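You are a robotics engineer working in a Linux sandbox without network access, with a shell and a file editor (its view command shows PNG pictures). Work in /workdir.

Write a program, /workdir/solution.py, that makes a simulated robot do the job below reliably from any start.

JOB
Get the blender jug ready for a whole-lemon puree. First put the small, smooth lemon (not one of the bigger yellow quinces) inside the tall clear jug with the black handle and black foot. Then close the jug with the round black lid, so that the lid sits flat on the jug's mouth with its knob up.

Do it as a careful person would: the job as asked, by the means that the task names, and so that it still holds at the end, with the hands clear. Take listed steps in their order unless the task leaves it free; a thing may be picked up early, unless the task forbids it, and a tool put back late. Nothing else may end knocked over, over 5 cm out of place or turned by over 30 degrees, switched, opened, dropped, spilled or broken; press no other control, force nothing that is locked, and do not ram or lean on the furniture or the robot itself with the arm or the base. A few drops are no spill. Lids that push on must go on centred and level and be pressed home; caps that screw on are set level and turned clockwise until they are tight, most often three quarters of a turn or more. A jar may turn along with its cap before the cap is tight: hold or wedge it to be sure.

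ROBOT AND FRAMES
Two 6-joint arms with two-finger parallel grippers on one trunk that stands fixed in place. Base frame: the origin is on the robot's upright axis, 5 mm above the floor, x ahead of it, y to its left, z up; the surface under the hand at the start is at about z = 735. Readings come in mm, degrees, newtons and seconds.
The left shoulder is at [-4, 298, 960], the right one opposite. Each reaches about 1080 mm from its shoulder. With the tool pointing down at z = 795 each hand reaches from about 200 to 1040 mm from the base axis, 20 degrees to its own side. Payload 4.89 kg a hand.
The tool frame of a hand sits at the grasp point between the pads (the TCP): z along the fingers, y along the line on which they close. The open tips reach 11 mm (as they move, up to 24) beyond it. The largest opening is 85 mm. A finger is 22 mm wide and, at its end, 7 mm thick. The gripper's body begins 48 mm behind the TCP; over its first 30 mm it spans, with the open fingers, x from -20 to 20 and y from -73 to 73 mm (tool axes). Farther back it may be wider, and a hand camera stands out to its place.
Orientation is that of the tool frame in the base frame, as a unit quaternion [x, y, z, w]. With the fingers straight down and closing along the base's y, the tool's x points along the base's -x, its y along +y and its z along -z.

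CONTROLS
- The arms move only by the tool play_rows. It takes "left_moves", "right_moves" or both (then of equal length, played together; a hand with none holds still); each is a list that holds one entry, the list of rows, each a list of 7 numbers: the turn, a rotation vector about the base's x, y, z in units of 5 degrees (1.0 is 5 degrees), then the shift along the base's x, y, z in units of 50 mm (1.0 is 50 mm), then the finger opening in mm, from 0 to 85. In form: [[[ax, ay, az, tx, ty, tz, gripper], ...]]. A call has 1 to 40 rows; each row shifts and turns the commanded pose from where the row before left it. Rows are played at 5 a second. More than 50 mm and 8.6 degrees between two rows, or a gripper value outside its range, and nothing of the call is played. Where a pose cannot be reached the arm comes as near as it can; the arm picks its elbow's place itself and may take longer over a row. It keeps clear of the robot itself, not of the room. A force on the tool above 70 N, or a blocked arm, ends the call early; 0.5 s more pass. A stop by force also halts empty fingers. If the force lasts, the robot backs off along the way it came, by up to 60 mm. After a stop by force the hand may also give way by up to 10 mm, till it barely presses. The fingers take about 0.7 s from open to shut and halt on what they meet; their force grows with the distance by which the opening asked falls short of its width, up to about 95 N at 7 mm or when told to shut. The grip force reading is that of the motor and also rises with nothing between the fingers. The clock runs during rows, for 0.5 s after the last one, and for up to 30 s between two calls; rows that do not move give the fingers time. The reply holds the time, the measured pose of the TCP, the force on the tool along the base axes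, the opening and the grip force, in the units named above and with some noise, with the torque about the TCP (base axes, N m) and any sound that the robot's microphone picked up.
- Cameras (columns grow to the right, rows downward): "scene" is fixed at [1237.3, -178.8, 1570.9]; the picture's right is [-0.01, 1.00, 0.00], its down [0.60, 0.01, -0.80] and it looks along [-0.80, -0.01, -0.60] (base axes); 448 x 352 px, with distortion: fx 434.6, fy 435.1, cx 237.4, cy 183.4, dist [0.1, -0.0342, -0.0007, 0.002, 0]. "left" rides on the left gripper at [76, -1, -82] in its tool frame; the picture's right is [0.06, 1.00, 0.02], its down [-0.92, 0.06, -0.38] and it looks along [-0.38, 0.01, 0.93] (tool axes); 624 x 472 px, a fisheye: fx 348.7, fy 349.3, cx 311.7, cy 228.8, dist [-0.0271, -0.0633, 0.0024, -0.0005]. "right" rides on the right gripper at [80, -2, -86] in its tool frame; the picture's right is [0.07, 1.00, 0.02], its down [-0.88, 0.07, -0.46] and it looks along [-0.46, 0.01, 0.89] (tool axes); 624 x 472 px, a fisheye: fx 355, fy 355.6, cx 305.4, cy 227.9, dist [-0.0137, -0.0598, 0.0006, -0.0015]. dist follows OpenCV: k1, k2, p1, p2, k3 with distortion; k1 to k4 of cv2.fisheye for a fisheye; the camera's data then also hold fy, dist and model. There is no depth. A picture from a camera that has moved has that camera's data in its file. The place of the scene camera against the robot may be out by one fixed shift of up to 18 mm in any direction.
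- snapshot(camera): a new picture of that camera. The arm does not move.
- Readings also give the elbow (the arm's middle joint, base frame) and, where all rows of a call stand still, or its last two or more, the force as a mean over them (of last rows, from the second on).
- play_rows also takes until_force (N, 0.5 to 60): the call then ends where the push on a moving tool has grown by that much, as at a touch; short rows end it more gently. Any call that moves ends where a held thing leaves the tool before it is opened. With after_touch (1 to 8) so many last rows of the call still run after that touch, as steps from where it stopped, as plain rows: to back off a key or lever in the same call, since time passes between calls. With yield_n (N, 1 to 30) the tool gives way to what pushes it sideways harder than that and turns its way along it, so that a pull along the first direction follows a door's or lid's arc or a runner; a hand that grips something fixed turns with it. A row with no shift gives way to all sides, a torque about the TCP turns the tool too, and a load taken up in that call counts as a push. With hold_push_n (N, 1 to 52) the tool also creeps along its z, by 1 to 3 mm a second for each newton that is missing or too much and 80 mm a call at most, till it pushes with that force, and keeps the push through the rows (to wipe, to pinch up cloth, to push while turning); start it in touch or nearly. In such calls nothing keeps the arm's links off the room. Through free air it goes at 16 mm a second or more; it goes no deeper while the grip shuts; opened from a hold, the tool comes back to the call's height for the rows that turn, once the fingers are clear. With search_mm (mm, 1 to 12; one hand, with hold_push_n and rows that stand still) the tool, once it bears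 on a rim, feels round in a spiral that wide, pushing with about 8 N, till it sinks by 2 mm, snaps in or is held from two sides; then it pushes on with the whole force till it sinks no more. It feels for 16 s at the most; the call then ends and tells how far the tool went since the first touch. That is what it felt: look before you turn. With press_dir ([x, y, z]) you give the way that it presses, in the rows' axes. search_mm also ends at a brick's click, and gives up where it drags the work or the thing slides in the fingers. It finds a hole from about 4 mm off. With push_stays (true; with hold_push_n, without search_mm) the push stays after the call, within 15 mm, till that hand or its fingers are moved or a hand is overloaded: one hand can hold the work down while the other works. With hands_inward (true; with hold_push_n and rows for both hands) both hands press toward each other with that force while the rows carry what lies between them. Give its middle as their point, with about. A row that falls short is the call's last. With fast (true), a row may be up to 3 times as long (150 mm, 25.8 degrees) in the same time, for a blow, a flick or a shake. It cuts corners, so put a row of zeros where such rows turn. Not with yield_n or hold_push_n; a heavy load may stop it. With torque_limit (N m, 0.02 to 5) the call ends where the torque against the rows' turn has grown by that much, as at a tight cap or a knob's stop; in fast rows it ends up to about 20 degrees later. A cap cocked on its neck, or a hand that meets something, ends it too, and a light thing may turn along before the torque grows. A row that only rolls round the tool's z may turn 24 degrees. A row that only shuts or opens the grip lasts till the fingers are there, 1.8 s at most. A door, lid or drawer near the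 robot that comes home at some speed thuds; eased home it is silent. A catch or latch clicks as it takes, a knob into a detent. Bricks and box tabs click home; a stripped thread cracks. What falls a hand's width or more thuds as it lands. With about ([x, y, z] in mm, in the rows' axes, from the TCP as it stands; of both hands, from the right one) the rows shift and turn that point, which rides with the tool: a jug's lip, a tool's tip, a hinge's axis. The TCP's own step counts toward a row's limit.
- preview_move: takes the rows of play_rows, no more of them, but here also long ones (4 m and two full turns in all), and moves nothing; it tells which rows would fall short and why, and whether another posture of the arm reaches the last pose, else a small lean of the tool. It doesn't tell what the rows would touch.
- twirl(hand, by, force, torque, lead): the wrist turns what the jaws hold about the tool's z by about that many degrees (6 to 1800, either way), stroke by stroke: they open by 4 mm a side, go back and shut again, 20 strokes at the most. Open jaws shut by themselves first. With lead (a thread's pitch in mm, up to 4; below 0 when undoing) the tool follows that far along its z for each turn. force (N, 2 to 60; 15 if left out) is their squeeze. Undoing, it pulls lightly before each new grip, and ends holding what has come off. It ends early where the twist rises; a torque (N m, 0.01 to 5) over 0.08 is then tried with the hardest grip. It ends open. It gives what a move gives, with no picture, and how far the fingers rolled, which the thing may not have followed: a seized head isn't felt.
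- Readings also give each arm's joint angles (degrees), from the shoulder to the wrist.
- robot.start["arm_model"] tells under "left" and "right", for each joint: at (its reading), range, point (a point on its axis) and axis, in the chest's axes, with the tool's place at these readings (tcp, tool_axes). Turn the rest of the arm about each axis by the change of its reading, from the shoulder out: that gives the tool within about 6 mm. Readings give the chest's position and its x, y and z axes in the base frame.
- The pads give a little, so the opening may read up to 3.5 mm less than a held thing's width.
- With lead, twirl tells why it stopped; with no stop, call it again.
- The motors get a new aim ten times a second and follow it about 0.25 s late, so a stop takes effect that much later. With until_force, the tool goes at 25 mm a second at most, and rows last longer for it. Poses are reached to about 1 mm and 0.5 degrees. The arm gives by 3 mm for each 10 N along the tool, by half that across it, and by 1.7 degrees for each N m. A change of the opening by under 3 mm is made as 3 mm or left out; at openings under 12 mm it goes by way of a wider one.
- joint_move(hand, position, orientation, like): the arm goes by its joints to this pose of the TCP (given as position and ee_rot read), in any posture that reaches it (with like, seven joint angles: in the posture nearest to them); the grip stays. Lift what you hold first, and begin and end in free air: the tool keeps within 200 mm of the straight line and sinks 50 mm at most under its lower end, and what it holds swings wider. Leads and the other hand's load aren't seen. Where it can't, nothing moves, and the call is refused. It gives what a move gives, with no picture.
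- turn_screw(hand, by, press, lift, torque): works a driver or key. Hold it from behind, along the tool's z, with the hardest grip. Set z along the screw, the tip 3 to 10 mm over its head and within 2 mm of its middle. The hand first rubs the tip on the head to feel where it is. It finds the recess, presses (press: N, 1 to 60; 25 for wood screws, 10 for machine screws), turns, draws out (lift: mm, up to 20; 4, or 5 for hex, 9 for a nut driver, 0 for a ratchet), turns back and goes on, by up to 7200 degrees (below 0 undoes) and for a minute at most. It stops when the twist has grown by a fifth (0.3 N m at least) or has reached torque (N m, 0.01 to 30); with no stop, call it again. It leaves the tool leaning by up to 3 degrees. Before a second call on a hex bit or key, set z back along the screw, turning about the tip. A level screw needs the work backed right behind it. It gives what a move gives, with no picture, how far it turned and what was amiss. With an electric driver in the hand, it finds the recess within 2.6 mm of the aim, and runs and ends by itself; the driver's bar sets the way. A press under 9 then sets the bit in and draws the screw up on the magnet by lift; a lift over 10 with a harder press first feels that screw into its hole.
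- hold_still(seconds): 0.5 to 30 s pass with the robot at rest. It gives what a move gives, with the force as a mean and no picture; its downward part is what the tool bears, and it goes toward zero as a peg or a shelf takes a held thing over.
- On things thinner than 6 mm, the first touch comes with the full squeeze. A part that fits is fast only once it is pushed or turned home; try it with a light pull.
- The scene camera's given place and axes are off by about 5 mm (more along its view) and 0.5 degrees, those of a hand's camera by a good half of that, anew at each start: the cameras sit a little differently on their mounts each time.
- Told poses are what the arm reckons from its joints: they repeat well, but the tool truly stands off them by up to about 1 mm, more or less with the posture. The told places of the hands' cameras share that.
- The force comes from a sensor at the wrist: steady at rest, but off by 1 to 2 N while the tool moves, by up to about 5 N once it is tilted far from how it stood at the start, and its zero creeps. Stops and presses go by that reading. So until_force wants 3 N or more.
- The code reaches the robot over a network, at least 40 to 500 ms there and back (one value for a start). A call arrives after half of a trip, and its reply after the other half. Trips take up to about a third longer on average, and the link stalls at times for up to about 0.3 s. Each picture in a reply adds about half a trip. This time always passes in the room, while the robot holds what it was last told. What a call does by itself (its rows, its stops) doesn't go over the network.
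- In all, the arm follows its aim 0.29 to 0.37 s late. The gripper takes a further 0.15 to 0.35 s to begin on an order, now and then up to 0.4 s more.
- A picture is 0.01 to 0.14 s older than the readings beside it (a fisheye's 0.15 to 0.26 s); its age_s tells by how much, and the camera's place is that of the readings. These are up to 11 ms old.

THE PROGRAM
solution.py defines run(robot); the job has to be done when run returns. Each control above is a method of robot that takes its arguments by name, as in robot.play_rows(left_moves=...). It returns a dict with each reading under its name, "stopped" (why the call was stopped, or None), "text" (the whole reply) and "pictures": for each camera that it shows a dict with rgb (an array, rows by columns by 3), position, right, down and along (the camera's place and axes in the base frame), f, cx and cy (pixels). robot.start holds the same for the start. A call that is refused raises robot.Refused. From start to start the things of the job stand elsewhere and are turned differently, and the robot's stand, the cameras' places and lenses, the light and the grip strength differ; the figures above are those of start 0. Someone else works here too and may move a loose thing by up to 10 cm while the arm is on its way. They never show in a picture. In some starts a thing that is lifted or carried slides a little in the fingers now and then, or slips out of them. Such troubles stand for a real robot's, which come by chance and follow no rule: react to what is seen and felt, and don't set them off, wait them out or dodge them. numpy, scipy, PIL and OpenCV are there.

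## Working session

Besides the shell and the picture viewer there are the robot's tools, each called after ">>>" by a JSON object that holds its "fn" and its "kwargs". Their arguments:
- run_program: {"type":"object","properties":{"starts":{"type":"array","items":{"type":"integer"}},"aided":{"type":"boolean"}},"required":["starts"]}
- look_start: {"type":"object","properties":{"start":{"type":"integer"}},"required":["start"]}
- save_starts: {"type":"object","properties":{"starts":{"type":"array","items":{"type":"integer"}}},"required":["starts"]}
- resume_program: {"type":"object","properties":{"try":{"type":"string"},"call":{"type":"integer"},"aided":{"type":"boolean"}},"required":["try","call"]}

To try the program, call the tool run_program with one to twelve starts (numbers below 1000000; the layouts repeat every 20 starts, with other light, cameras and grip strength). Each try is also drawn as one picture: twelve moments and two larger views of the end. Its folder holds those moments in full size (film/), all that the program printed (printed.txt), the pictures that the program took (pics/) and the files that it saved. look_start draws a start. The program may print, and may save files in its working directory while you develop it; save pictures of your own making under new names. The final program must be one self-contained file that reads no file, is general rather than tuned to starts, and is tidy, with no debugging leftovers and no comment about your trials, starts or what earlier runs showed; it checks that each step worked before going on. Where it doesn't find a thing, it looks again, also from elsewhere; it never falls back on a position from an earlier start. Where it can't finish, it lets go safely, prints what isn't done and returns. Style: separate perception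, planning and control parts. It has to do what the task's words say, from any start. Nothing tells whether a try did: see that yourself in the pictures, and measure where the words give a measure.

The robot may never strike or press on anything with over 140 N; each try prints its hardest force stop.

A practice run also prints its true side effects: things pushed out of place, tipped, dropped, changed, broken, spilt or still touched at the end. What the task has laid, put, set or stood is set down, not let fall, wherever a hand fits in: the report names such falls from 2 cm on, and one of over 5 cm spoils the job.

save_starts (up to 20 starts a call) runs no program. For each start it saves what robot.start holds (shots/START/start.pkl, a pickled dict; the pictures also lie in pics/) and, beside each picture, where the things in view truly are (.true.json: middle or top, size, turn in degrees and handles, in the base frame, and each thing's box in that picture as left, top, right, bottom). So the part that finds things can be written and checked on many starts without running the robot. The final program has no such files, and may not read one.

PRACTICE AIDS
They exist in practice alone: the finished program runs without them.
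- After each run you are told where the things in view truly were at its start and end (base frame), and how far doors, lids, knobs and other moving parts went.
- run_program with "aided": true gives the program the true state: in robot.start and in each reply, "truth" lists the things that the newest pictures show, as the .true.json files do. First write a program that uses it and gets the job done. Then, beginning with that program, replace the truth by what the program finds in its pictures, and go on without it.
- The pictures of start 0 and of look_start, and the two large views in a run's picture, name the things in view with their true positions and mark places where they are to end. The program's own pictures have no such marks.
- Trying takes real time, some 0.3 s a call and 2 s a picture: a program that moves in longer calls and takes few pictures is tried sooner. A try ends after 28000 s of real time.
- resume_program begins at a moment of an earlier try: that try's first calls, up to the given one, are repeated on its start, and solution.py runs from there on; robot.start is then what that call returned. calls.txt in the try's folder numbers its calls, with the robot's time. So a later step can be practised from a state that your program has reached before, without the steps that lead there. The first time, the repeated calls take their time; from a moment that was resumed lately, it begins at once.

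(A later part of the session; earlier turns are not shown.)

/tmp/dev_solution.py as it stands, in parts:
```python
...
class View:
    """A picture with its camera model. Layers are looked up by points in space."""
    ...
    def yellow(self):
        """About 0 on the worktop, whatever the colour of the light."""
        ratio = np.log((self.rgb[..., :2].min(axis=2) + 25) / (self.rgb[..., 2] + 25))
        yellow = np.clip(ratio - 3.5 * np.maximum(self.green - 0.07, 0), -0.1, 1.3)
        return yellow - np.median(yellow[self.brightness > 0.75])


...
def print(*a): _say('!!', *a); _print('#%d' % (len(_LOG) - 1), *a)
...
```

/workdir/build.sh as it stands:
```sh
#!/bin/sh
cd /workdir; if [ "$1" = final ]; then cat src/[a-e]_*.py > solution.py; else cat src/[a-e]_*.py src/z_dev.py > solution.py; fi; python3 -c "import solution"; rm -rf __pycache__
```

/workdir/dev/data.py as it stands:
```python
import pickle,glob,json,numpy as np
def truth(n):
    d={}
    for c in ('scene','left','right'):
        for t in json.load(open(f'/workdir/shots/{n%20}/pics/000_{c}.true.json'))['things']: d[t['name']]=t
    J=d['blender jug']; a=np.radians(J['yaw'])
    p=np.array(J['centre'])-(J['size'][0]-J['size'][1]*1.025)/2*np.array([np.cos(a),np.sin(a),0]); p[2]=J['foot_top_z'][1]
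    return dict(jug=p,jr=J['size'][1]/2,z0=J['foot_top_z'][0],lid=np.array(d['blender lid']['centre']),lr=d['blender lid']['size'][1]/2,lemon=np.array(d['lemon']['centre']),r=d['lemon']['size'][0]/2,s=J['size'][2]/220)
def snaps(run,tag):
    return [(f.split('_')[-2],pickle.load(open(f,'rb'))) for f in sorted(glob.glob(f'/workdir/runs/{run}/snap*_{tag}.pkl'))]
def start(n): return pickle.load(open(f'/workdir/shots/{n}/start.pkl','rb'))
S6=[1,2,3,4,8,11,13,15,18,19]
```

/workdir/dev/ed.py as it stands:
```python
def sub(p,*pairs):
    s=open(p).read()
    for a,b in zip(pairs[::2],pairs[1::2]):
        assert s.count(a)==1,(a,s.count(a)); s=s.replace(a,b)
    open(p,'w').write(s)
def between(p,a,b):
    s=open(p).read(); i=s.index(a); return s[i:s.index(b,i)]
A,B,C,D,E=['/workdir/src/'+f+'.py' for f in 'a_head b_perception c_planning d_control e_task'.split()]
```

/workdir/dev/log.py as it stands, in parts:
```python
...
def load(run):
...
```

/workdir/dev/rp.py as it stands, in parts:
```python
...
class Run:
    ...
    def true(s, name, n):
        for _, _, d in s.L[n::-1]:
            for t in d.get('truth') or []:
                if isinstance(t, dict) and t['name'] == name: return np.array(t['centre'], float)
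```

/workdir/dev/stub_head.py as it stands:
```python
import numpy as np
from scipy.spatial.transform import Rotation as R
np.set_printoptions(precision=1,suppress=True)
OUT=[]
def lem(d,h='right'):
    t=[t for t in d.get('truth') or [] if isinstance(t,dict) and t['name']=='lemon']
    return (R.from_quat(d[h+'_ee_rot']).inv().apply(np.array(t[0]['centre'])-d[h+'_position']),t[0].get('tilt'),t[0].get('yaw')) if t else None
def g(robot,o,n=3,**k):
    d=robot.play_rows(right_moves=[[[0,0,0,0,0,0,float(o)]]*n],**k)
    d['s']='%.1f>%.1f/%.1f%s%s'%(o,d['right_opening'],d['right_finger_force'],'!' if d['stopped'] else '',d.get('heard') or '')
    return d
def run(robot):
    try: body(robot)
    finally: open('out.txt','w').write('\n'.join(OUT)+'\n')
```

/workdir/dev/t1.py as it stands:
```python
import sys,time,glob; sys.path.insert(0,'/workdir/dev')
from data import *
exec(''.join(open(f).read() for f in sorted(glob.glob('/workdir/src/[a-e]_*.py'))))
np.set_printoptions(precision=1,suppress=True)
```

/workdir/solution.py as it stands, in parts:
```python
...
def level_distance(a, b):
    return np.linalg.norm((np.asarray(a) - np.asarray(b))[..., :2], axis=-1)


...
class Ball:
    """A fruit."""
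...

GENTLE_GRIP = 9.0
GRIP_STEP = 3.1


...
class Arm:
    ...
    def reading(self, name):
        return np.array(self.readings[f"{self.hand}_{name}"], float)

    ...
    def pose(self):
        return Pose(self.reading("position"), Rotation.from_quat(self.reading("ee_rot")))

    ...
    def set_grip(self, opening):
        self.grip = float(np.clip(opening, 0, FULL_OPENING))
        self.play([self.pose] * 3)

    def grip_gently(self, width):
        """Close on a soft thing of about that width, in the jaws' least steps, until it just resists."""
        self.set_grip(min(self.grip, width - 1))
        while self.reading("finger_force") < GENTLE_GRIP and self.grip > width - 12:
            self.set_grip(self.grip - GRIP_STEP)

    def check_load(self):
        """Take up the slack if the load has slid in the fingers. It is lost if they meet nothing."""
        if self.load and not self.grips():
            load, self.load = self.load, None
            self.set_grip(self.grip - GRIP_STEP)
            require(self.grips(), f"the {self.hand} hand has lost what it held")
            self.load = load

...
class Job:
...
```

View /tmp/m.png

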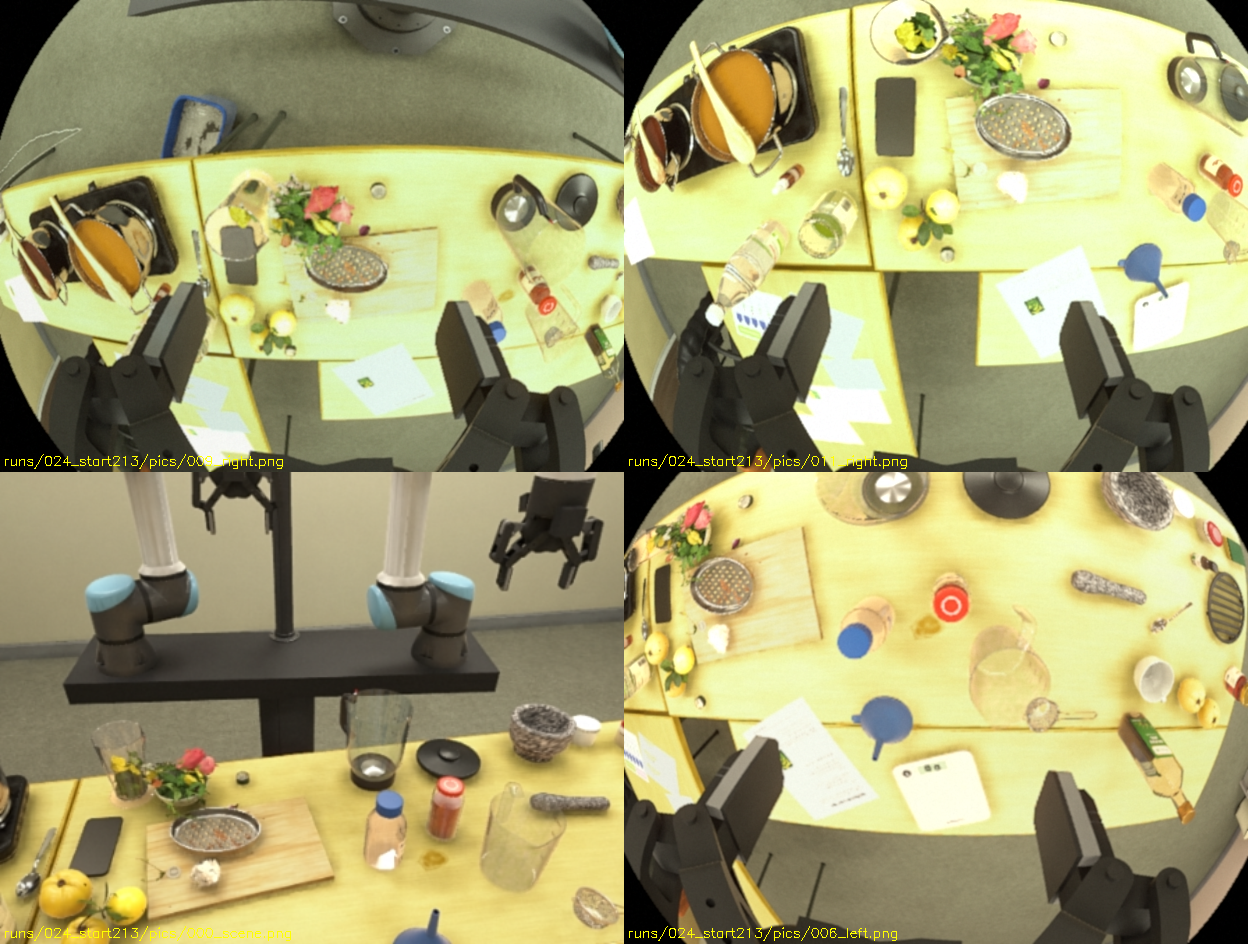

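>>> {"fn": "save_starts", "kwargs": {"starts": [1000,1001,1002,1003,1004,1005,1006,1007,1008,1009,1010,1011,1012,1013,1014,1015,1016,1017,1018,213]}}

```text
shots/1000: start.pkl, pics/000_scene.true.json, pics/000_right.true.json, pics/000_left.true.json
shots/1001: start.pkl, pics/000_scene.true.json, pics/000_right.true.json, pics/000_left.true.json
shots/1002: start.pkl, pics/000_scene.true.json, pics/000_right.true.json, pics/000_left.true.json
shots/1003: start.pkl, pics/000_scene.true.json, pics/000_right.true.json, pics/000_left.true.json
shots/1004: start.pkl, pics/000_scene.true.json, pics/000_right.true.json, pics/000_left.true.json
shots/1005: start.pkl, pics/000_scene.true.json, pics/000_right.true.json, pics/000_left.true.json
shots/1006: start.pkl, pics/000_scene.true.json, pics/000_right.true.json, pics/000_left.true.json
shots/1007: start.pkl, pics/000_scene.true.json, pics/000_right.true.json, pics/000_left.true.json
shots/1008: start.pkl, pics/000_scene.true.json, pics/000_right.true.json, pics/000_left.true.json
shots/1009: start.pkl, pics/000_scene.true.json, pics/000_right.true.json, pics/000_left.true.json
shots/1010: start.pkl, pics/000_scene.true.json, pics/000_right.true.json, pics/000_left.true.json
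shots/1011: start.pkl, pics/000_scene.true.json, pics/000_right.true.json, pics/000_left.true.json
shots/1012: start.pkl, pics/000_scene.true.json, pics/000_right.true.json, pics/000_left.true.json
shots/1013: start.pkl, pics/000_scene.true.json, pics/000_right.true.json, pics/000_left.true.json
shots/1014: start.pkl, pics/000_scene.true.json, pics/000_right.true.json, pics/000_left.true.json
shots/1015: start.pkl, pics/000_scene.true.json, pics/000_right.true.json, pics/000_left.true.json
shots/1016: start.pkl, pics/000_scene.true.json, pics/000_right.true.json, pics/000_left.true.json
shots/1017: start.pkl, pics/000_scene.true.json, pics/000_right.true.json, pics/000_left.true.json
shots/1018: start.pkl, pics/000_scene.true.json, pics/000_right.true.json, pics/000_left.true.json
shots/213: start.pkl, pics/000_scene.true.json, pics/000_right.true.json, pics/000_left.true.json
```

```bash
cd /workdir; cat > dev/sheet.py <<'EOF'
import sys,json,cv2,numpy as np,glob
ns=sys.argv[2:]
tiles=[]
for n in ns:
    row=[]
    for c in ('scene','left','right'):
        im=cv2.imread(f'/workdir/shots/{n}/pics/000_{c}.png'); T=json.load(open(f'/workdir/shots/{n}/pics/000_{c}.true.json'))['things']
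        t=[t for t in T if t['name']=='lemon']
        if t:
            b=t[0].get('box') or [v for k,v in t[0].items() if 'box' in k][0]
            cr=cv2.getRectSubPix(im,(100,100),((b[0]+b[2])/2,(b[1]+b[3])/2))
        else: cr=cv2.resize(im,(100,100))//2
        row.append(cr)
    r=np.hstack(row); cv2.putText(r,str(n),(2,12),0,0.45,(255,0,0),1); tiles.append(np.pad(r,((2,2),(4,4),(0,0))))
while len(tiles)%5: tiles.append(np.zeros_like(tiles[0]))
cv2.imwrite(sys.argv[1],np.vstack([np.hstack(tiles[i:i+5]) for i in range(0,len(tiles),5)]))
EOF
python3 dev/sheet.py /tmp/m.png $(seq 0 39) $(seq 1000 1018) 213
```

```text
Traceback (most recent call last):
  File "/workdir/dev/sheet.py", line 10, in <module>
    b=t[0].get('box') or [v for k,v in t[0].items() if 'box' in k][0]
                         ~~~~~~~~~~~~~~~~~~~~~~~~~~~~~~~~~~~~~~~~~^^^
IndexError: list index out of range
```

View /tmp/m.png

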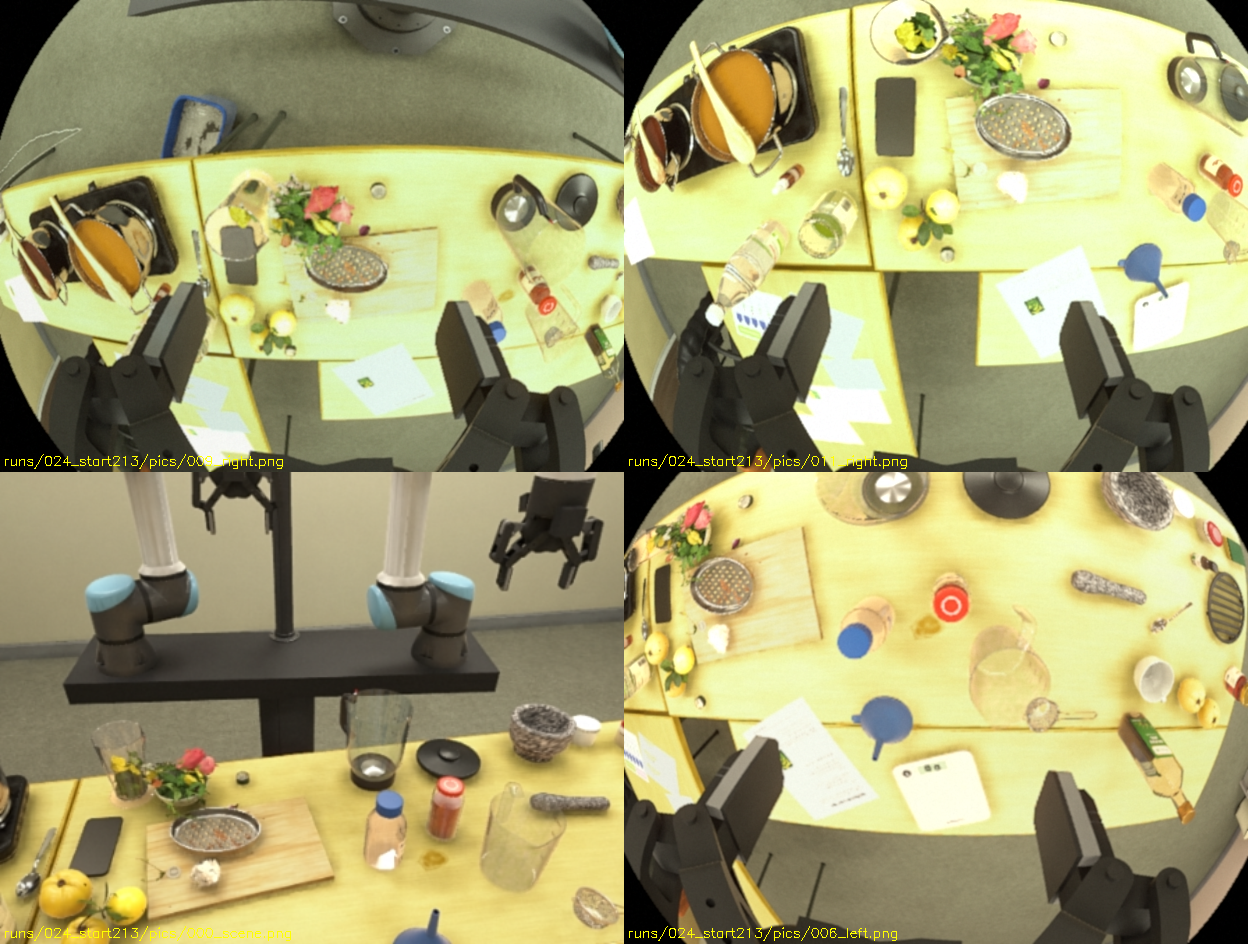

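```bash
cd /workdir; python3 -c "
import json
T=json.load(open('shots/1000/pics/000_right.true.json'))
print([t for t in T['things'] if t['name']=='lemon'], [k for k in T])"
```

```text
[{'name': 'lemon', 'centre': [665.0, -492.0, 767.0], 'size': [65.0, 68.0, 64.0], 'yaw': -96.0, 'tilt': 0, 'foot_top_z': [735.0, 799.0], 'box': [206, 231, 243, 271]}] ['time_s', 'things']
```

```bash
cd /workdir && sed -i "s/t=\[t for t in T if t\['name'\]=='lemon'\]/t=[t for t in T if t['name']=='lemon' and t.get('box')]/" dev/sheet.py && python3 dev/sheet.py /tmp/s.png $(seq 0 39) $(seq 1000 1018) 213 && echo ok
```

```text
ok
```

View /tmp/s.png

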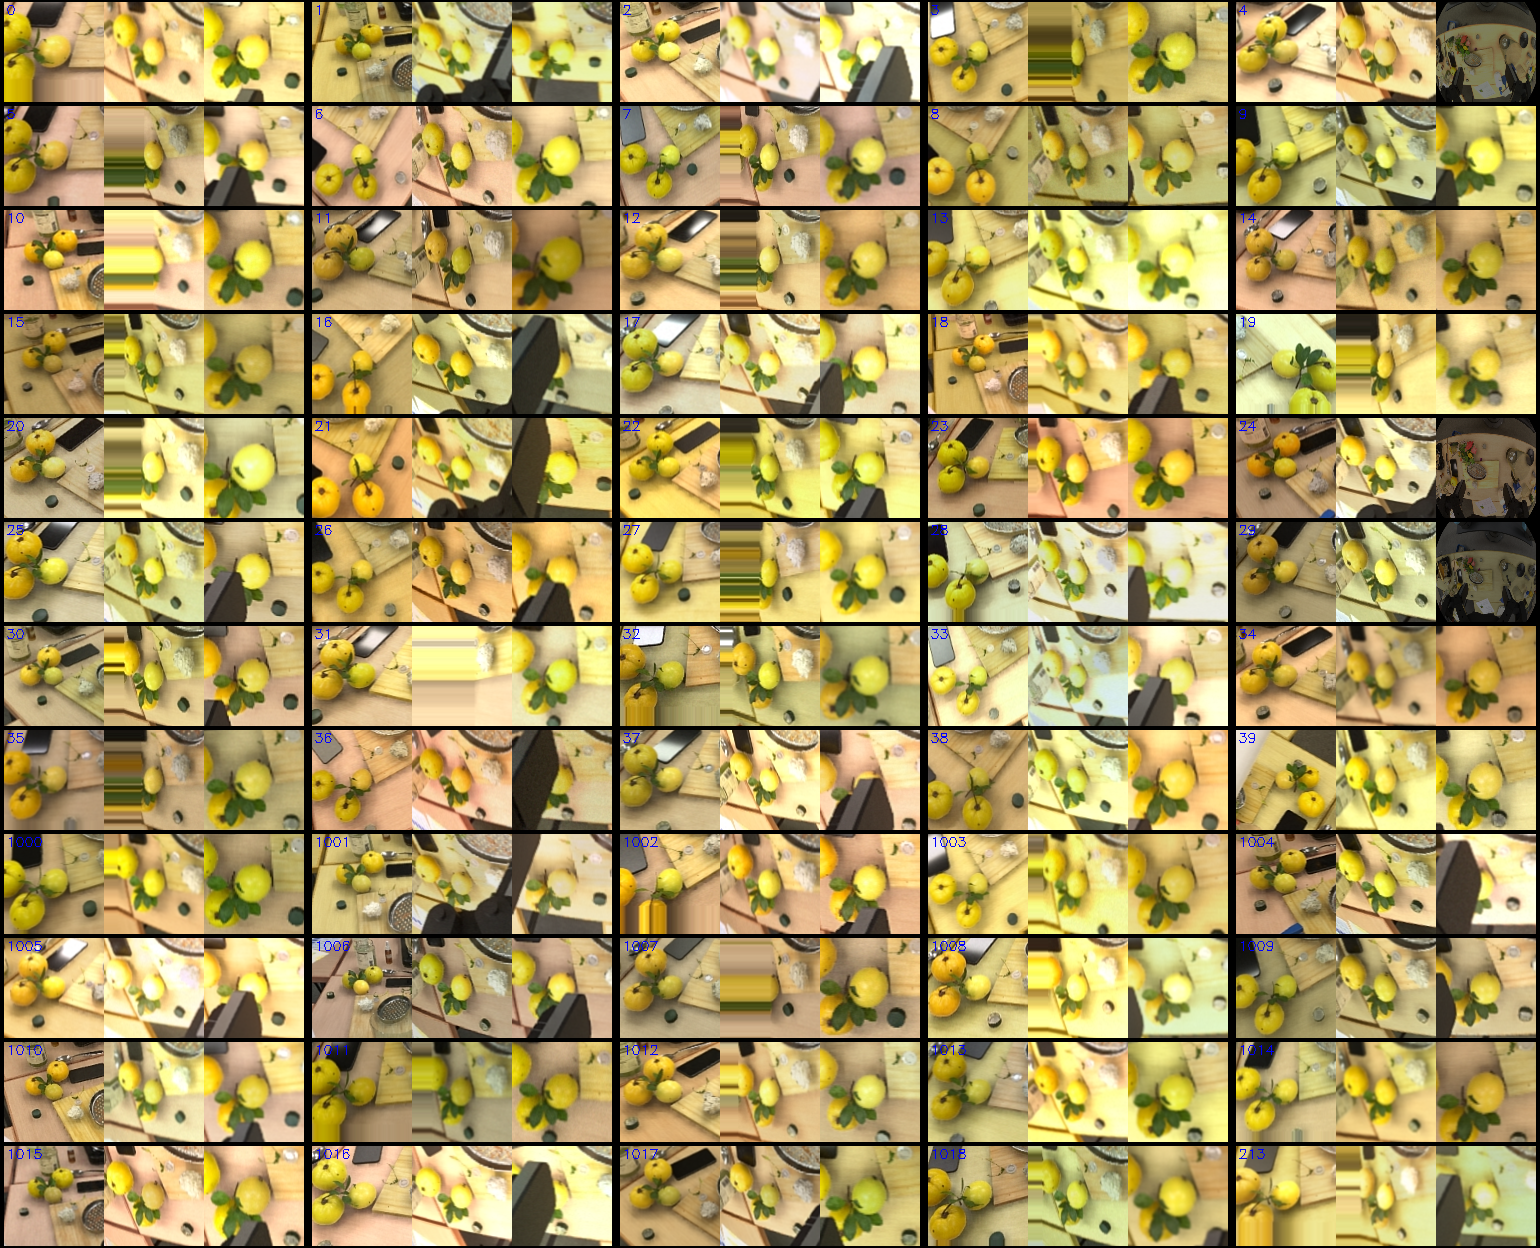

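>>> {"fn": "save_starts", "kwargs": {"starts": [1019,1020,1021,1022,1023,1024,1025,1026,1027,1028,1029,1030,1031,1032,1033,1034,1035,1036,1037,1038]}}

```text
shots/1019: start.pkl, pics/000_scene.true.json, pics/000_right.true.json, pics/000_left.true.json
shots/1020: start.pkl, pics/000_scene.true.json, pics/000_right.true.json, pics/000_left.true.json
shots/1021: start.pkl, pics/000_scene.true.json, pics/000_right.true.json, pics/000_left.true.json
shots/1022: start.pkl, pics/000_scene.true.json, pics/000_right.true.json, pics/000_left.true.json
shots/1023: start.pkl, pics/000_scene.true.json, pics/000_right.true.json, pics/000_left.true.json
shots/1024: start.pkl, pics/000_scene.true.json, pics/000_right.true.json, pics/000_left.true.json
shots/1025: start.pkl, pics/000_scene.true.json, pics/000_right.true.json, pics/000_left.true.json
shots/1026: start.pkl, pics/000_scene.true.json, pics/000_right.true.json, pics/000_left.true.json
shots/1027: start.pkl, pics/000_scene.true.json, pics/000_right.true.json, pics/000_left.true.json
shots/1028: start.pkl, pics/000_scene.true.json, pics/000_right.true.json, pics/000_left.true.json
shots/1029: start.pkl, pics/000_scene.true.json, pics/000_right.true.json, pics/000_left.true.json
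shots/1030: start.pkl, pics/000_scene.true.json, pics/000_right.true.json, pics/000_left.true.json
shots/1031: start.pkl, pics/000_scene.true.json, pics/000_right.true.json, pics/000_left.true.json
shots/1032: start.pkl, pics/000_scene.true.json, pics/000_right.true.json, pics/000_left.true.json
shots/1033: start.pkl, pics/000_scene.true.json, pics/000_right.true.json, pics/000_left.true.json
shots/1034: start.pkl, pics/000_scene.true.json, pics/000_right.true.json, pics/000_left.true.json
shots/1035: start.pkl, pics/000_scene.true.json, pics/000_right.true.json, pics/000_left.true.json
shots/1036: start.pkl, pics/000_scene.true.json, pics/000_right.true.json, pics/000_left.true.json
shots/1037: start.pkl, pics/000_scene.true.json, pics/000_right.true.json, pics/000_left.true.json
shots/1038: start.pkl, pics/000_scene.true.json, pics/000_right.true.json, pics/000_left.true.json
```

>>> {"fn": "save_starts", "kwargs": {"starts": [1039,1040,1041,1042,1043,1044,1045,1046,1047,1048,1049,1050,1051,1052,1053,1054,1055,1056,1057,1058]}}

```text
shots/1039: start.pkl, pics/000_scene.true.json, pics/000_right.true.json, pics/000_left.true.json
shots/1040: start.pkl, pics/000_scene.true.json, pics/000_right.true.json, pics/000_left.true.json
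shots/1041: start.pkl, pics/000_scene.true.json, pics/000_right.true.json, pics/000_left.true.json
shots/1042: start.pkl, pics/000_scene.true.json, pics/000_right.true.json, pics/000_left.true.json
shots/1043: start.pkl, pics/000_scene.true.json, pics/000_right.true.json, pics/000_left.true.json
shots/1044: start.pkl, pics/000_scene.true.json, pics/000_right.true.json, pics/000_left.true.json
shots/1045: start.pkl, pics/000_scene.true.json, pics/000_right.true.json, pics/000_left.true.json
shots/1046: start.pkl, pics/000_scene.true.json, pics/000_right.true.json, pics/000_left.true.json
shots/1047: start.pkl, pics/000_scene.true.json, pics/000_right.true.json, pics/000_left.true.json
shots/1048: start.pkl, pics/000_scene.true.json, pics/000_right.true.json, pics/000_left.true.json
shots/1049: start.pkl, pics/000_scene.true.json, pics/000_right.true.json, pics/000_left.true.json
shots/1050: start.pkl, pics/000_scene.true.json, pics/000_right.true.json, pics/000_left.true.json
shots/1051: start.pkl, pics/000_scene.true.json, pics/000_right.true.json, pics/000_left.true.json
shots/1052: start.pkl, pics/000_scene.true.json, pics/000_right.true.json, pics/000_left.true.json
shots/1053: start.pkl, pics/000_scene.true.json, pics/000_right.true.json, pics/000_left.true.json
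shots/1054: start.pkl, pics/000_scene.true.json, pics/000_right.true.json, pics/000_left.true.json
shots/1055: start.pkl, pics/000_scene.true.json, pics/000_right.true.json, pics/000_left.true.json
shots/1056: start.pkl, pics/000_scene.true.json, pics/000_right.true.json, pics/000_left.true.json
shots/1057: start.pkl, pics/000_scene.true.json, pics/000_right.true.json, pics/000_left.true.json
shots/1058: start.pkl, pics/000_scene.true.json, pics/000_right.true.json, pics/000_left.true.json
```

>>> {"fn": "save_starts", "kwargs": {"starts": [1059,1060,1061,1062,1063,1064,1065,1066,1067,1068,1069,1070,1071,1072,1073,1074,1075,1076,1077,1078]}}

```text
shots/1059: start.pkl, pics/000_scene.true.json, pics/000_right.true.json, pics/000_left.true.json
shots/1060: start.pkl, pics/000_scene.true.json, pics/000_right.true.json, pics/000_left.true.json
shots/1061: start.pkl, pics/000_scene.true.json, pics/000_right.true.json, pics/000_left.true.json
shots/1062: start.pkl, pics/000_scene.true.json, pics/000_right.true.json, pics/000_left.true.json
shots/1063: start.pkl, pics/000_scene.true.json, pics/000_right.true.json, pics/000_left.true.json
shots/1064: start.pkl, pics/000_scene.true.json, pics/000_right.true.json, pics/000_left.true.json
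shots/1065: start.pkl, pics/000_scene.true.json, pics/000_right.true.json, pics/000_left.true.json
shots/1066: start.pkl, pics/000_scene.true.json, pics/000_right.true.json, pics/000_left.true.json
shots/1067: start.pkl, pics/000_scene.true.json, pics/000_right.true.json, pics/000_left.true.json
shots/1068: start.pkl, pics/000_scene.true.json, pics/000_right.true.json, pics/000_left.true.json
shots/1069: start.pkl, pics/000_scene.true.json, pics/000_right.true.json, pics/000_left.true.json
shots/1070: start.pkl, pics/000_scene.true.json, pics/000_right.true.json, pics/000_left.true.json
shots/1071: start.pkl, pics/000_scene.true.json, pics/000_right.true.json, pics/000_left.true.json
shots/1072: start.pkl, pics/000_scene.true.json, pics/000_right.true.json, pics/000_left.true.json
shots/1073: start.pkl, pics/000_scene.true.json, pics/000_right.true.json, pics/000_left.true.json
shots/1074: start.pkl, pics/000_scene.true.json, pics/000_right.true.json, pics/000_left.true.json
shots/1075: start.pkl, pics/000_scene.true.json, pics/000_right.true.json, pics/000_left.true.json
shots/1076: start.pkl, pics/000_scene.true.json, pics/000_right.true.json, pics/000_left.true.json
shots/1077: start.pkl, pics/000_scene.true.json, pics/000_right.true.json, pics/000_left.true.json
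shots/1078: start.pkl, pics/000_scene.true.json, pics/000_right.true.json, pics/000_left.true.json
```

```bash
cd /workdir; cat > dev/u1.py <<'EOF'
from t1 import *
import os
rows=[]
for n in sorted(map(int,os.listdir('/workdir/shots'))):
    S=start(n); out=[]
    for c in ('right','left'):
        v=View(S['pictures'][c]); T=json.load(open(f'/workdir/shots/{n}/pics/000_{c}.true.json'))['things']
        t=[t for t in T if t['name']=='lemon' and t.get('box')]
        top=np.median(v.rgb[v.brightness>0.85],axis=0)
        y=np.nan; col=top*0
        if t:
            b=t[0]['box']; cx,cy=(b[0]+b[2])//2,(b[1]+b[3])//2; w,h=max((b[2]-b[0])//4,1),max((b[3]-b[1])//4,1)
            y=np.median(v.yellow[cy-h:cy+h,cx-w:cx+w]); col=np.median(v.rgb[cy-h:cy+h,cx-w:cx+w],axis=(0,1))
            if col.max()<110: y=np.nan
        out+=[y,col,top]
    rows.append((n,*out))
for k in (1,4):
    for r in sorted(rows,key=lambda r:np.nan_to_num(r[k],nan=9))[:14 if k==1 else 5]: print(r[0],'%.2f'%r[k],r[k+1].astype(int),r[k+2].astype(int))
    print()
print([ (r[0],r[3].astype(int).tolist()) for r in sorted(rows,key=lambda r:-r[3].sum())[:8]])
print([ (r[0],r[3].astype(int).tolist()) for r in sorted(rows,key=lambda r:r[3].sum())[:4]])
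print([ (r[0],r[6].astype(int).tolist()) for r in sorted(rows,key=lambda r:-r[6].sum())[:6]])
print([ (r[0],r[6].astype(int).tolist()) for r in sorted(rows,key=lambda r:r[6].sum())[:4]])
EOF
cd dev && python3 u1.py 2>&1 | grep -v -i warn
```

```text
  return _methods._mean(a, axis=axis, dtype=dtype,
  ret = ret.dtype.type(ret / rcount)
  ret = um.true_divide(
1029 -0.24 [119 104  90] [224 196 132]
1021 -0.06 [242 229 160] [242 227 146]
213 -0.05 [225 226 177] [202 218 150]
2 -0.04 [254 254 228] [254 254 217]
1053 -0.01 [254 254 178] [244 242 167]
28 0.00 [229 230 191] [234 232 196]
1001 0.02 [227 211 158] [238 215 165]
1068 0.02 [210 219 151] [191 196 142]
1008 0.03 [254 254 186] [226 239 174]
1005 0.05 [254 254 151] [254 228 152]
8 0.13 [210 208 114] [203 196 125]
1069 0.14 [254 254 161] [254 254 187]
13 0.16 [254 254 153] [254 254 184]
1078 0.16 [231 219 115] [200 192 121]

1005 -0.12 [254 254 221] [254 243 182]
1053 0.06 [247 250 183] [221 234 175]
1008 0.07 [254 254 148] [254 253 158]
1021 0.10 [254 253 138] [253 246 149]
213 0.15 [254 252 141] [228 225 147]

[(2, [254, 254, 217]), (1056, [254, 254, 215]), (33, [254, 247, 200]), (1016, [254, 253, 191]), (1069, [254, 254, 187]), (1066, [253, 253, 187]), (13, [254, 254, 184]), (1064, [254, 254, 183])]
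[(1074, [180, 152, 107]), (11, [188, 149, 108]), (1040, [186, 169, 91]), (1043, [183, 163, 108])]
[(1016, [254, 249, 194]), (1050, [254, 252, 184]), (1069, [254, 251, 181]), (33, [223, 241, 216]), (1024, [247, 248, 184]), (1005, [254, 243, 182])]
[(1046, [182, 149, 106]), (1011, [169, 159, 122]), (1006, [184, 160, 127]), (1019, [194, 167, 116])]
```

```bash
cd /workdir && cat > dev/body_y.py <<'EOF'
def place(robot,d,want,turn=0):
    r=R.from_quat(d['right_ee_rot']); s=r.apply(lem(d)[0]-want)
    return robot.play_rows(right_moves=[[[0,0,float(turn),*(s/100).tolist(),74]]*2])
def body(robot):
    rng=np.random.default_rng(5); d=g(robot,74,1); t=[t for t in d['truth'] if isinstance(t,dict) and t['name']=='lemon'][0]
    base=t['size'][0]*0.89; a=0
    y=R.from_quat(d['right_ee_rot']).apply([0,1,0]); OUT.append('closing az %.0f size %s'%(np.degrees(np.arctan2(y[1],y[0])),t['size']))
    for c in range(200):
        d=place(robot,d,np.array([0,0,5]),-a); L=lem(d)
        o=base+rng.uniform(-.7,.7); d=g(robot,o); F=d['right_finger_force']; k=bool(d['stopped'])
        OUT.append('C %d %s %s %d %s'%(c,L[2],L[1],k,d['s']))
        if k: e=g(robot,o); OUT.append('   '+e['s'])
        else: base+=0.12*(F-11)
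        a=0.8
        e=robot.play_rows(right_moves=[[[0,0,a,0,0,0,float(o)]]*2])
        if e['stopped']: OUT.append('   turning')
        d=g(robot,74,1)
    OUT.append('base %.1f from %.1f'%(base,t['size'][0]*.89))
EOF
cat dev/stub_head.py dev/body_y.py > solution.py
```

```text
(no output)
```

>>> {"fn": "resume_program", "kwargs": {"try": "016_start25", "call": 25, "aided": true}}

```text
start 25: the program ran to its end; ended at 1254 s after 819 calls; force stops 0; side effects: lemon broken; the hand isn't clear of lemon; picture: runs/039_start25/film.png
truly, at the start (base frame, mm): lemon middle [781.0, -448.0, 767.0], turned -91.0 degrees; blender jug middle [541.0, 14.0, 844.0], turned -91.0 degrees; blender lid middle [467.0, 221.0, 756.0], turned 57.0 degrees; pink rose middle [460.0, -298.0, 810.0], turned -91.0 degrees; evening primrose flower middle [490.0, -333.0, 807.0], turned -89.0 degrees; red rose middle [440.0, -335.0, 812.0], turned -91.0 degrees; short yarrow sprig middle [454.0, -323.0, 773.0], turned -91.0 degrees; mint sprig middle [528.0, -327.0, 776.0], turned -93.0 degrees; clover sprig middle [457.0, -341.0, 766.0], turned -91.0 degrees; thyme sprig middle [546.0, -362.0, 771.0], turned -90.0 degrees; pink yarrow sprig middle [440.0, -383.0, 774.0], turned -91.0 degrees; lemon balm sprig middle [521.0, -366.0, 782.0], turned -90.0 degrees; white yarrow sprig middle [459.0, -400.0, 783.0], turned -89.0 degrees; rosemary sprig middle [509.0, -393.0, 774.0], turned -90.0 degrees; open primrose flower middle [451.0, -482.0, 827.0], turned -91.0 degrees; rosebud sprig middle [505.0, -397.0, 782.0], turned -88.0 degrees
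truly, at the end (base frame, mm): lemon middle [821.0, -476.0, 765.0], turned -46.0 degrees; blender jug middle [541.0, 14.0, 844.0], turned -91.0 degrees; blender lid middle [467.0, 221.0, 756.0], turned 57.0 degrees; leafy quince middle [859.0, -513.0, 784.0], turned -91.0 degrees; bottle cap middle [886.0, -413.0, 744.0], turned 99.0 degrees; quince middle [740.0, -565.0, 770.0], turned -173.0 degrees; loose thyme stalk middle [693.0, -424.0, 748.0], turned -91.0 degrees; plastic stopper middle [708.0, -372.0, 752.0], turned -91.0 degrees; crumpled tissue middle [736.0, -310.0, 766.0]; glass jar middle [790.0, -677.0, 796.0], turned -142.0 degrees; mobile phone middle [622.0, -542.0, 739.0], turned -90.0 degrees; table spoon middle [581.0, -637.0, 741.0], turned 2.0 degrees; oval grater middle [623.0, -289.0, 757.0], turned -104.0 degrees; chopping board middle [669.0, -251.0, 741.0], turned -85.0 degrees; spray bottle middle [696.0, -757.0, 778.0], turned -148.0 degrees; lemon balm sprig middle [521.0, -365.0, 782.0], turned -90.0 degrees
truly, parts that move: spray button slides from 0 (shut) to 5 (open) mm: -0 at the start, -0 to -0 on the way, -0 at the end
```

```bash
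cd /workdir && ./build.sh final; head -1 runs/039_start25/out.txt; grep -A1 '!' runs/039_start25/out.txt | grep -v '^--' | tr '\n' ' ' | sed 's/C /\nC /g'; echo; grep '^C' runs/039_start25/out.txt | awk 'NR%8==1{printf "%s:%s/%s ", $2,$3,$4}'; tail -1 runs/039_start25/out.txt; grep -c turning runs/039_start25/out.txt
```

```text
closing az 54 size [64.0, 67.0, 63.0]

C 1 -83.0 19 1 56.8>60.7/0.1!    56.8>57.2/0.5 
C 14 15.0 19 1 59.4>68.9/0.0!    59.4>60.1/3.0 
C 42 -132.0 20 1 54.1>56.8/12.2!    54.1>55.2/10.4 
C 46 -101.0 20 1 52.6>52.8/0.1!    52.6>52.8/0.0 
C 64 23.0 20 1 54.3>56.8/18.0!    54.3>56.3/10.0 
C 65 31.0 20 1 55.2>55.2/0.1!    55.2>55.7/0.1 
C 87 -171.0 20 1 53.0>54.8/17.5!    53.0>54.8/8.1 
C 97 -91.0 20 1 46.0>48.4/9.8!    46.0>47.5/8.8 
C 108 -9.0 20 1 54.3>56.3/9.8!    54.3>56.3/12.6! 
C 109 -2.0 20 0 53.5>55.7/9.1 
C 119 76.0 20 1 47.6>49.5/0.0!    47.6>47.3/2.4 
C 131 162.0 20 1 53.0>53.7/1.9!    53.0>53.7/2.7 
C 133 178.0 20 1 52.0>55.7/1.0!    52.0>52.4/1.6 
C 138 -144.0 20 1 47.4>50.4/0.0!    47.4>48.0/2.7 
C 140 -130.0 20 1 46.2>48.8/0.0!    46.2>46.0/1.4 
C 167 82.0 20 1 42.2>43.6/6.5!    42.2>43.1/3.4 
C 168 90.0 20 1 42.4>45.1/0.1!    42.4>42.9/0.2 
C 181 -174.0 20 1 47.2>48.4/0.9!    47.2>48.0/1.2 
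C 185 -151.0 20 1 43.6>44.0/0.9!    43.6>44.0/1.6 
0:-91.0/2 8:-34.0/19 16:30.0/20 24:92.0/20 32:153.0/20 40:-149.0/20 48:-99.0/20 56:-41.0/20 64:23.0/20 72:72.0/20 80:134.0/20 88:-162.0/20 96:-99.0/20 104:-40.0/20 112:22.0/20 120:83.0/20 128:141.0/20 136:-160.0/20 144:-102.0/20 152:-40.0/20 160:25.0/20 168:90.0/20 176:148.0/20 184:-157.0/20 192:-105.0/20 base 42.3 from 57.0
0
```

```bash
cd /workdir; cat > dev/body_m.py <<'EOF'
def place(robot,d,want,turn,o):
    r=R.from_quat(d['right_ee_rot']); s=r.apply(lem(d)[0]-want)
    return robot.play_rows(right_moves=[[[0,0,float(turn),*(s/100).tolist(),float(o)]]*2])
def ramp(robot,a,b,step):
    n=int(np.ceil((a-b)/step)); os=[b+step*k for k in range(n-1,-1,-1)]
    d=robot.play_rows(right_moves=[[[0,0,0,0,0,0.01*(-1)**i,float(o)] for i,o in enumerate(os)]+[[0,0,0,0,0,0,float(b)]]*3])
    d['s']='%.1f>%.1f/%.1f%s'%(b,d['right_opening'],d['right_finger_force'],'!' if d['stopped'] else '')
    return d
def body(robot):
    rng=np.random.default_rng(SEED); d=g(robot,74,1); t=[t for t in d['truth'] if isinstance(t,dict) and t['name']=='lemon'][0]
    base=t['size'][0]*0.89; home=np.array(d['right_position']); a=0
    for c in range(COUNT):
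        m=MODES[c%len(MODES)]
        d=place(robot,d,np.array([0,3 if m=='off' else 0,5]),-a,base+(9.5 if m=='near' else 17)); o=base+rng.uniform(-.5,.5)-(2.5 if m=='deep' else 0)
        d=ramp(robot,base+17,o,{'r3':3.2,'r6':6.4}[m]) if m[0]=='r' else g(robot,o)
        F=d['right_finger_force']; k=bool(d['stopped']); s=d['s']
        if k:
            e=g(robot,o); s+=' '+e['s']; F=e['right_finger_force']
            for _ in range(3):
                if F<8: o-=3.1; e=g(robot,o); s+=' '+e['s']; F=e['right_finger_force']
            s+=' dent %.1f'%(base-(o+(F-11)/2)); base=o+(F-11)/2
        elif m!='deep': base+=0.2*(F-11)
        OUT.append('C %d %s %d %s'%(c,m,k,s))
        back=np.clip(home-np.array(d['right_position']),-3,3)/100; a=0.4
        e=robot.play_rows(right_moves=[[[0,0,a,float(back[0]),float(back[1]),0,float(o)]]*2])
        d=g(robot,base+17,1)
EOF
(cat dev/stub_head.py dev/body_m.py; echo "SEED=1; COUNT=300; MODES=['base','deep','near','r3','r6','off']") > solution.py
```

```text
(no output)
```

>>> {"fn": "resume_program", "kwargs": {"try": "016_start25", "call": 25, "aided": true}}

```text
start 25: the program ran to its end; ended at 2131 s after 1258 calls; force stops 0; side effects: lemon broken; pink rose was pushed out of place; primrose was pushed out of place; mint sprig is still touched; picture: runs/040_start25/film.png
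truly, at the start (base frame, mm): lemon middle [781.0, -448.0, 767.0], turned -91.0 degrees; blender jug middle [541.0, 14.0, 844.0], turned -91.0 degrees; blender lid middle [467.0, 221.0, 756.0], turned 57.0 degrees; pink rose middle [460.0, -298.0, 810.0], turned -91.0 degrees; evening primrose flower middle [490.0, -333.0, 807.0], turned -89.0 degrees; red rose middle [440.0, -335.0, 812.0], turned -91.0 degrees; short yarrow sprig middle [454.0, -323.0, 773.0], turned -91.0 degrees; mint sprig middle [528.0, -327.0, 776.0], turned -93.0 degrees; clover sprig middle [457.0, -341.0, 766.0], turned -91.0 degrees; thyme sprig middle [546.0, -362.0, 771.0], turned -90.0 degrees; pink yarrow sprig middle [440.0, -383.0, 774.0], turned -91.0 degrees; lemon balm sprig middle [521.0, -366.0, 782.0], turned -90.0 degrees; white yarrow sprig middle [459.0, -400.0, 783.0], turned -89.0 degrees; rosemary sprig middle [509.0, -393.0, 774.0], turned -90.0 degrees; open primrose flower middle [451.0, -482.0, 827.0], turned -91.0 degrees; rosebud sprig middle [505.0, -397.0, 782.0], turned -88.0 degrees
truly, at the end (base frame, mm): lemon middle [780.0, -449.0, 752.0], turned 170.0 degrees; blender jug middle [541.0, 14.0, 844.0], turned -91.0 degrees; blender lid middle [467.0, 221.0, 756.0], turned 57.0 degrees; leafy quince middle [823.0, -485.0, 784.0], turned -93.0 degrees; loose thyme stalk middle [690.0, -412.0, 748.0], turned -91.0 degrees; plastic stopper middle [709.0, -359.0, 752.0], turned -92.0 degrees; bottle cap middle [886.0, -413.0, 744.0], turned 99.0 degrees; quince middle [740.0, -565.0, 770.0], turned -173.0 degrees; crumpled tissue middle [732.0, -297.0, 766.0]; mobile phone middle [622.0, -542.0, 739.0], turned -90.0 degrees; oval grater middle [619.0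, -278.0, 757.0], turned -103.0 degrees; glass jar middle [790.0, -677.0, 796.0], turned -142.0 degrees; chopping board middle [664.0, -239.0, 741.0], turned -84.0 degrees; table spoon middle [581.0, -637.0, 741.0], turned 2.0 degrees; thyme sprig middle [509.0, -382.0, 762.0], turned -107.0 degrees; lemon balm sprig middle [484.0, -382.0, 781.0], turned -105.0 degrees
```

```bash
cd /workdir && ./build.sh final; f=$(ls -d runs/04*_start25 | tail -1)/out.txt; awk '{n[$3]++; k[$3]+=$4} END{for(m in n) print m,k[m],n[m]}' $f; head -12 $f; grep '!' $f
```

```text
near 1 50
deep 0 50
base 2 50
off 2 50
r3 13 50
r6 8 50
C 0 base 0 57.0>58.7/6.3
C 1 deep 0 54.0>56.8/16.9
C 2 near 0 55.7>58.3/10.8
C 3 r3 1 56.4>56.8/0.0! 56.4>56.8/0.0 53.3>53.7/0.0! 50.2>51.7/4.2 47.1>49.5/16.7 dent 6.0
C 4 r6 0 49.8>51.7/5.9
C 5 off 0 48.9>51.7/10.6
C 6 base 0 49.2>51.3/13.7
C 7 deep 0 46.8>50.8/23.0
C 8 near 0 49.5>51.9/10.6
C 9 r3 0 48.9>51.7/15.7
C 10 r6 0 50.5>52.8/10.2
C 11 off 0 50.2>52.4/11.3
C 3 r3 1 56.4>56.8/0.0! 56.4>56.8/0.0 53.3>53.7/0.0! 50.2>51.7/4.2 47.1>49.5/16.7 dent 6.0
C 34 r6 1 57.1>58.1/32.8! 57.1>58.7/5.1 54.0>56.8/15.7 dent 0.6
C 44 near 1 51.6>51.9/0.0! 51.6>51.9/0.3 48.5>49.5/5.8 45.4>48.4/15.4 dent 3.7
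C 51 r3 1 44.6>47.5/0.1! 44.6>44.9/0.6 41.5>42.9/9.7 dent 3.5
C 52 r6 1 40.6>42.9/8.7! 40.6>42.0/10.2 dent 0.7
C 71 off 1 51.7>54.8/21.3! 51.7>52.8/7.4 48.6>51.7/18.2 dent -0.5
C 78 base 1 52.8>53.7/0.2! 52.8>53.7/0.4 49.7>59.6/0.0! 46.6>48.8/10.4 dent 6.2
C 99 r3 1 43.9>53.2/0.0! 43.9>44.4/1.4 40.8>42.5/9.9 dent 3.4
C 106 r6 1 37.7>38.1/57.2! 37.7>39.2/6.5 34.6>38.1/21.4 dent -2.1
C 135 r3 1 46.4>47.3/1.8! 46.4>47.3/2.0 43.3>45.1/9.9 dent 3.4
C 147 r3 1 39.3>44.0/1.9! 39.3>40.0/2.0 36.2>38.5/10.9 dent 2.9
C 153 r3 1 36.2>37.2/5.5! 36.2>36.7/3.3 33.1>35.6/14.8 dent 0.9
C 159 r3 1 34.0>40.0/1.8! 34.0>34.3/3.0 30.9>33.2/13.7 dent 1.4
C 177 r3 1 40.8>42.5/7.3! 40.8>42.9/8.4 dent 1.3
C 196 r6 1 54.7>61.6/0.5! 54.7>55.2/0.2 51.6>51.9/0.3! 48.5>49.3/6.1 45.4>48.0/15.1 dent 7.4
C 203 off 1 45.8>55.7/0.1! 45.8>46.4/2.0 42.7>44.4/11.0 dent 3.0
C 207 r3 1 42.2>50.8/0.6! 42.2>44.0/7.7 39.1>42.9/27.3 dent -4.8
C 214 r6 1 43.8>43.6/6.9! 43.8>43.6/5.5 40.7>42.9/12.5 dent 2.3
C 237 r3 1 53.5>56.1/0.2! 53.5>52.4/1.4 50.4>49.5/1.0 47.3>46.9/0.5 44.2>44.0/1.5 dent 13.7
C 250 r6 1 42.7>41.1/9.8! 42.7>42.0/3.7 39.6>40.0/33.8! dent -8.4
C 258 base 1 40.4>40.7/5.1! 40.4>40.7/3.8 37.3>39.2/13.3 dent 2.2
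C 261 r3 1 39.6>53.9/0.0! 39.6>41.6/9.8 dent 0.2
C 280 r6 1 46.5>43.6/1.3! 46.5>46.9/0.1 43.4>42.5/2.3 40.3>40.7/6.3 37.2>40.0/16.8 dent 6.4
C 285 r3 1 40.4>40.5/4.2! 40.4>40.5/2.8 37.3>39.2/9.4 dent 3.6
C 291 r3 1 38.2>41.6/5.6! 38.2>40.0/13.0 dent -0.5
C 298 r6 1 37.5>48.4/0.8! 37.5>39.6/8.8 dent 1.5
```

```bash
cd /workdir; cd dev && python3 - <<'EOF'
from ed import *
sub(D,'GENTLE_GRIP = 9.0\nGRIP_STEP = 3.1\n','SQUEEZED_WIDTH = 0.865   # the share of its width at which fruit is held well, yet not bruised\nLEAST_GRIP = 6.0\nGRIP_STEP = 3.1          # the least change that the jaws make\n',
between(D,'        """Close on a soft thing','    def check_load'),
'''        """Close on a fruit of about that width in one even stroke, and farther only if it hardly resists."""
        self.set_grip(min(self.grip, SQUEEZED_WIDTH * width))
        while self.reading("finger_force") < LEAST_GRIP and self.grip > 0.8 * width:
            self.set_grip(self.grip - GRIP_STEP)

''')
EOF
cat > assist.py <<'EOF'

def _ball(r=None):
    t=_TRUTH['lemon']; return Ball(np.array(t['centre'],float), r or np.mean(t['size'][:2])/2-0.3, 0.9)
likely_lemons=lambda *a: [_ball()]
measure_ball=lambda *a: _ball()
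lemon_doubt=lambda *a: 0.3
track_ball=lambda v,b,w: _ball(b.radius)
refine_ball=lambda v,b: _ball(b.radius)
holds_lemon=lambda v,m,w: bool(level_distance(_ball().centre,m.centre)<50 and _ball().centre[2]<m.centre[2]-60)
Job.lemon_in_hand=lambda s,arm,v: _ball(s.lemon.radius) if np.linalg.norm(_ball().centre-arm.pose.position)<30 else None
EOF
cd .. && ./build.sh && cat dev/assist.py >> solution.py && python3 -c "import solution" && grep -h measure_ball runs/017_start2[679]/trace.txt | head -4; python3 -c "
import json
for n in (26,27,29): print([t['size'] for t in json.load(open(f'shots/{n}/pics/000_scene.true.json'))['things'] if t['name']=='lemon'])"
```

```text
measure_ball <[896.9 820.3 808. ] r34.9 s0.98>
measure_ball <[ 685.1 -426.1  804.1] r30.2 s0.80 err mon [ 1.1 -1.1 -0.9]>
measure_ball <[ 678.5 -397.5  705.6] r28.6 s0.79 err mon [-1.5  1.5 -1.4]>
measure_ball <[856.8 829.4 829.3] r34.8 s0.96>
[[62.0, 65.0, 61.0]]
[[59.0, 61.0, 58.0]]
[[62.0, 65.0, 61.0]]
```

```bash
cd /workdir && sed -i "s|np.mean(t\['size'\]\[:2\])/2-0.3|t['size'][0]/2-0.7|" dev/assist.py && ./build.sh && cat dev/assist.py >> solution.py && tail -9 solution.py | head -2
```

```text
def _ball(r=None):
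    t=_TRUTH['lemon']; return Ball(np.array(t['centre'],float), r or t['size'][0]/2-0.7, 0.9)
```

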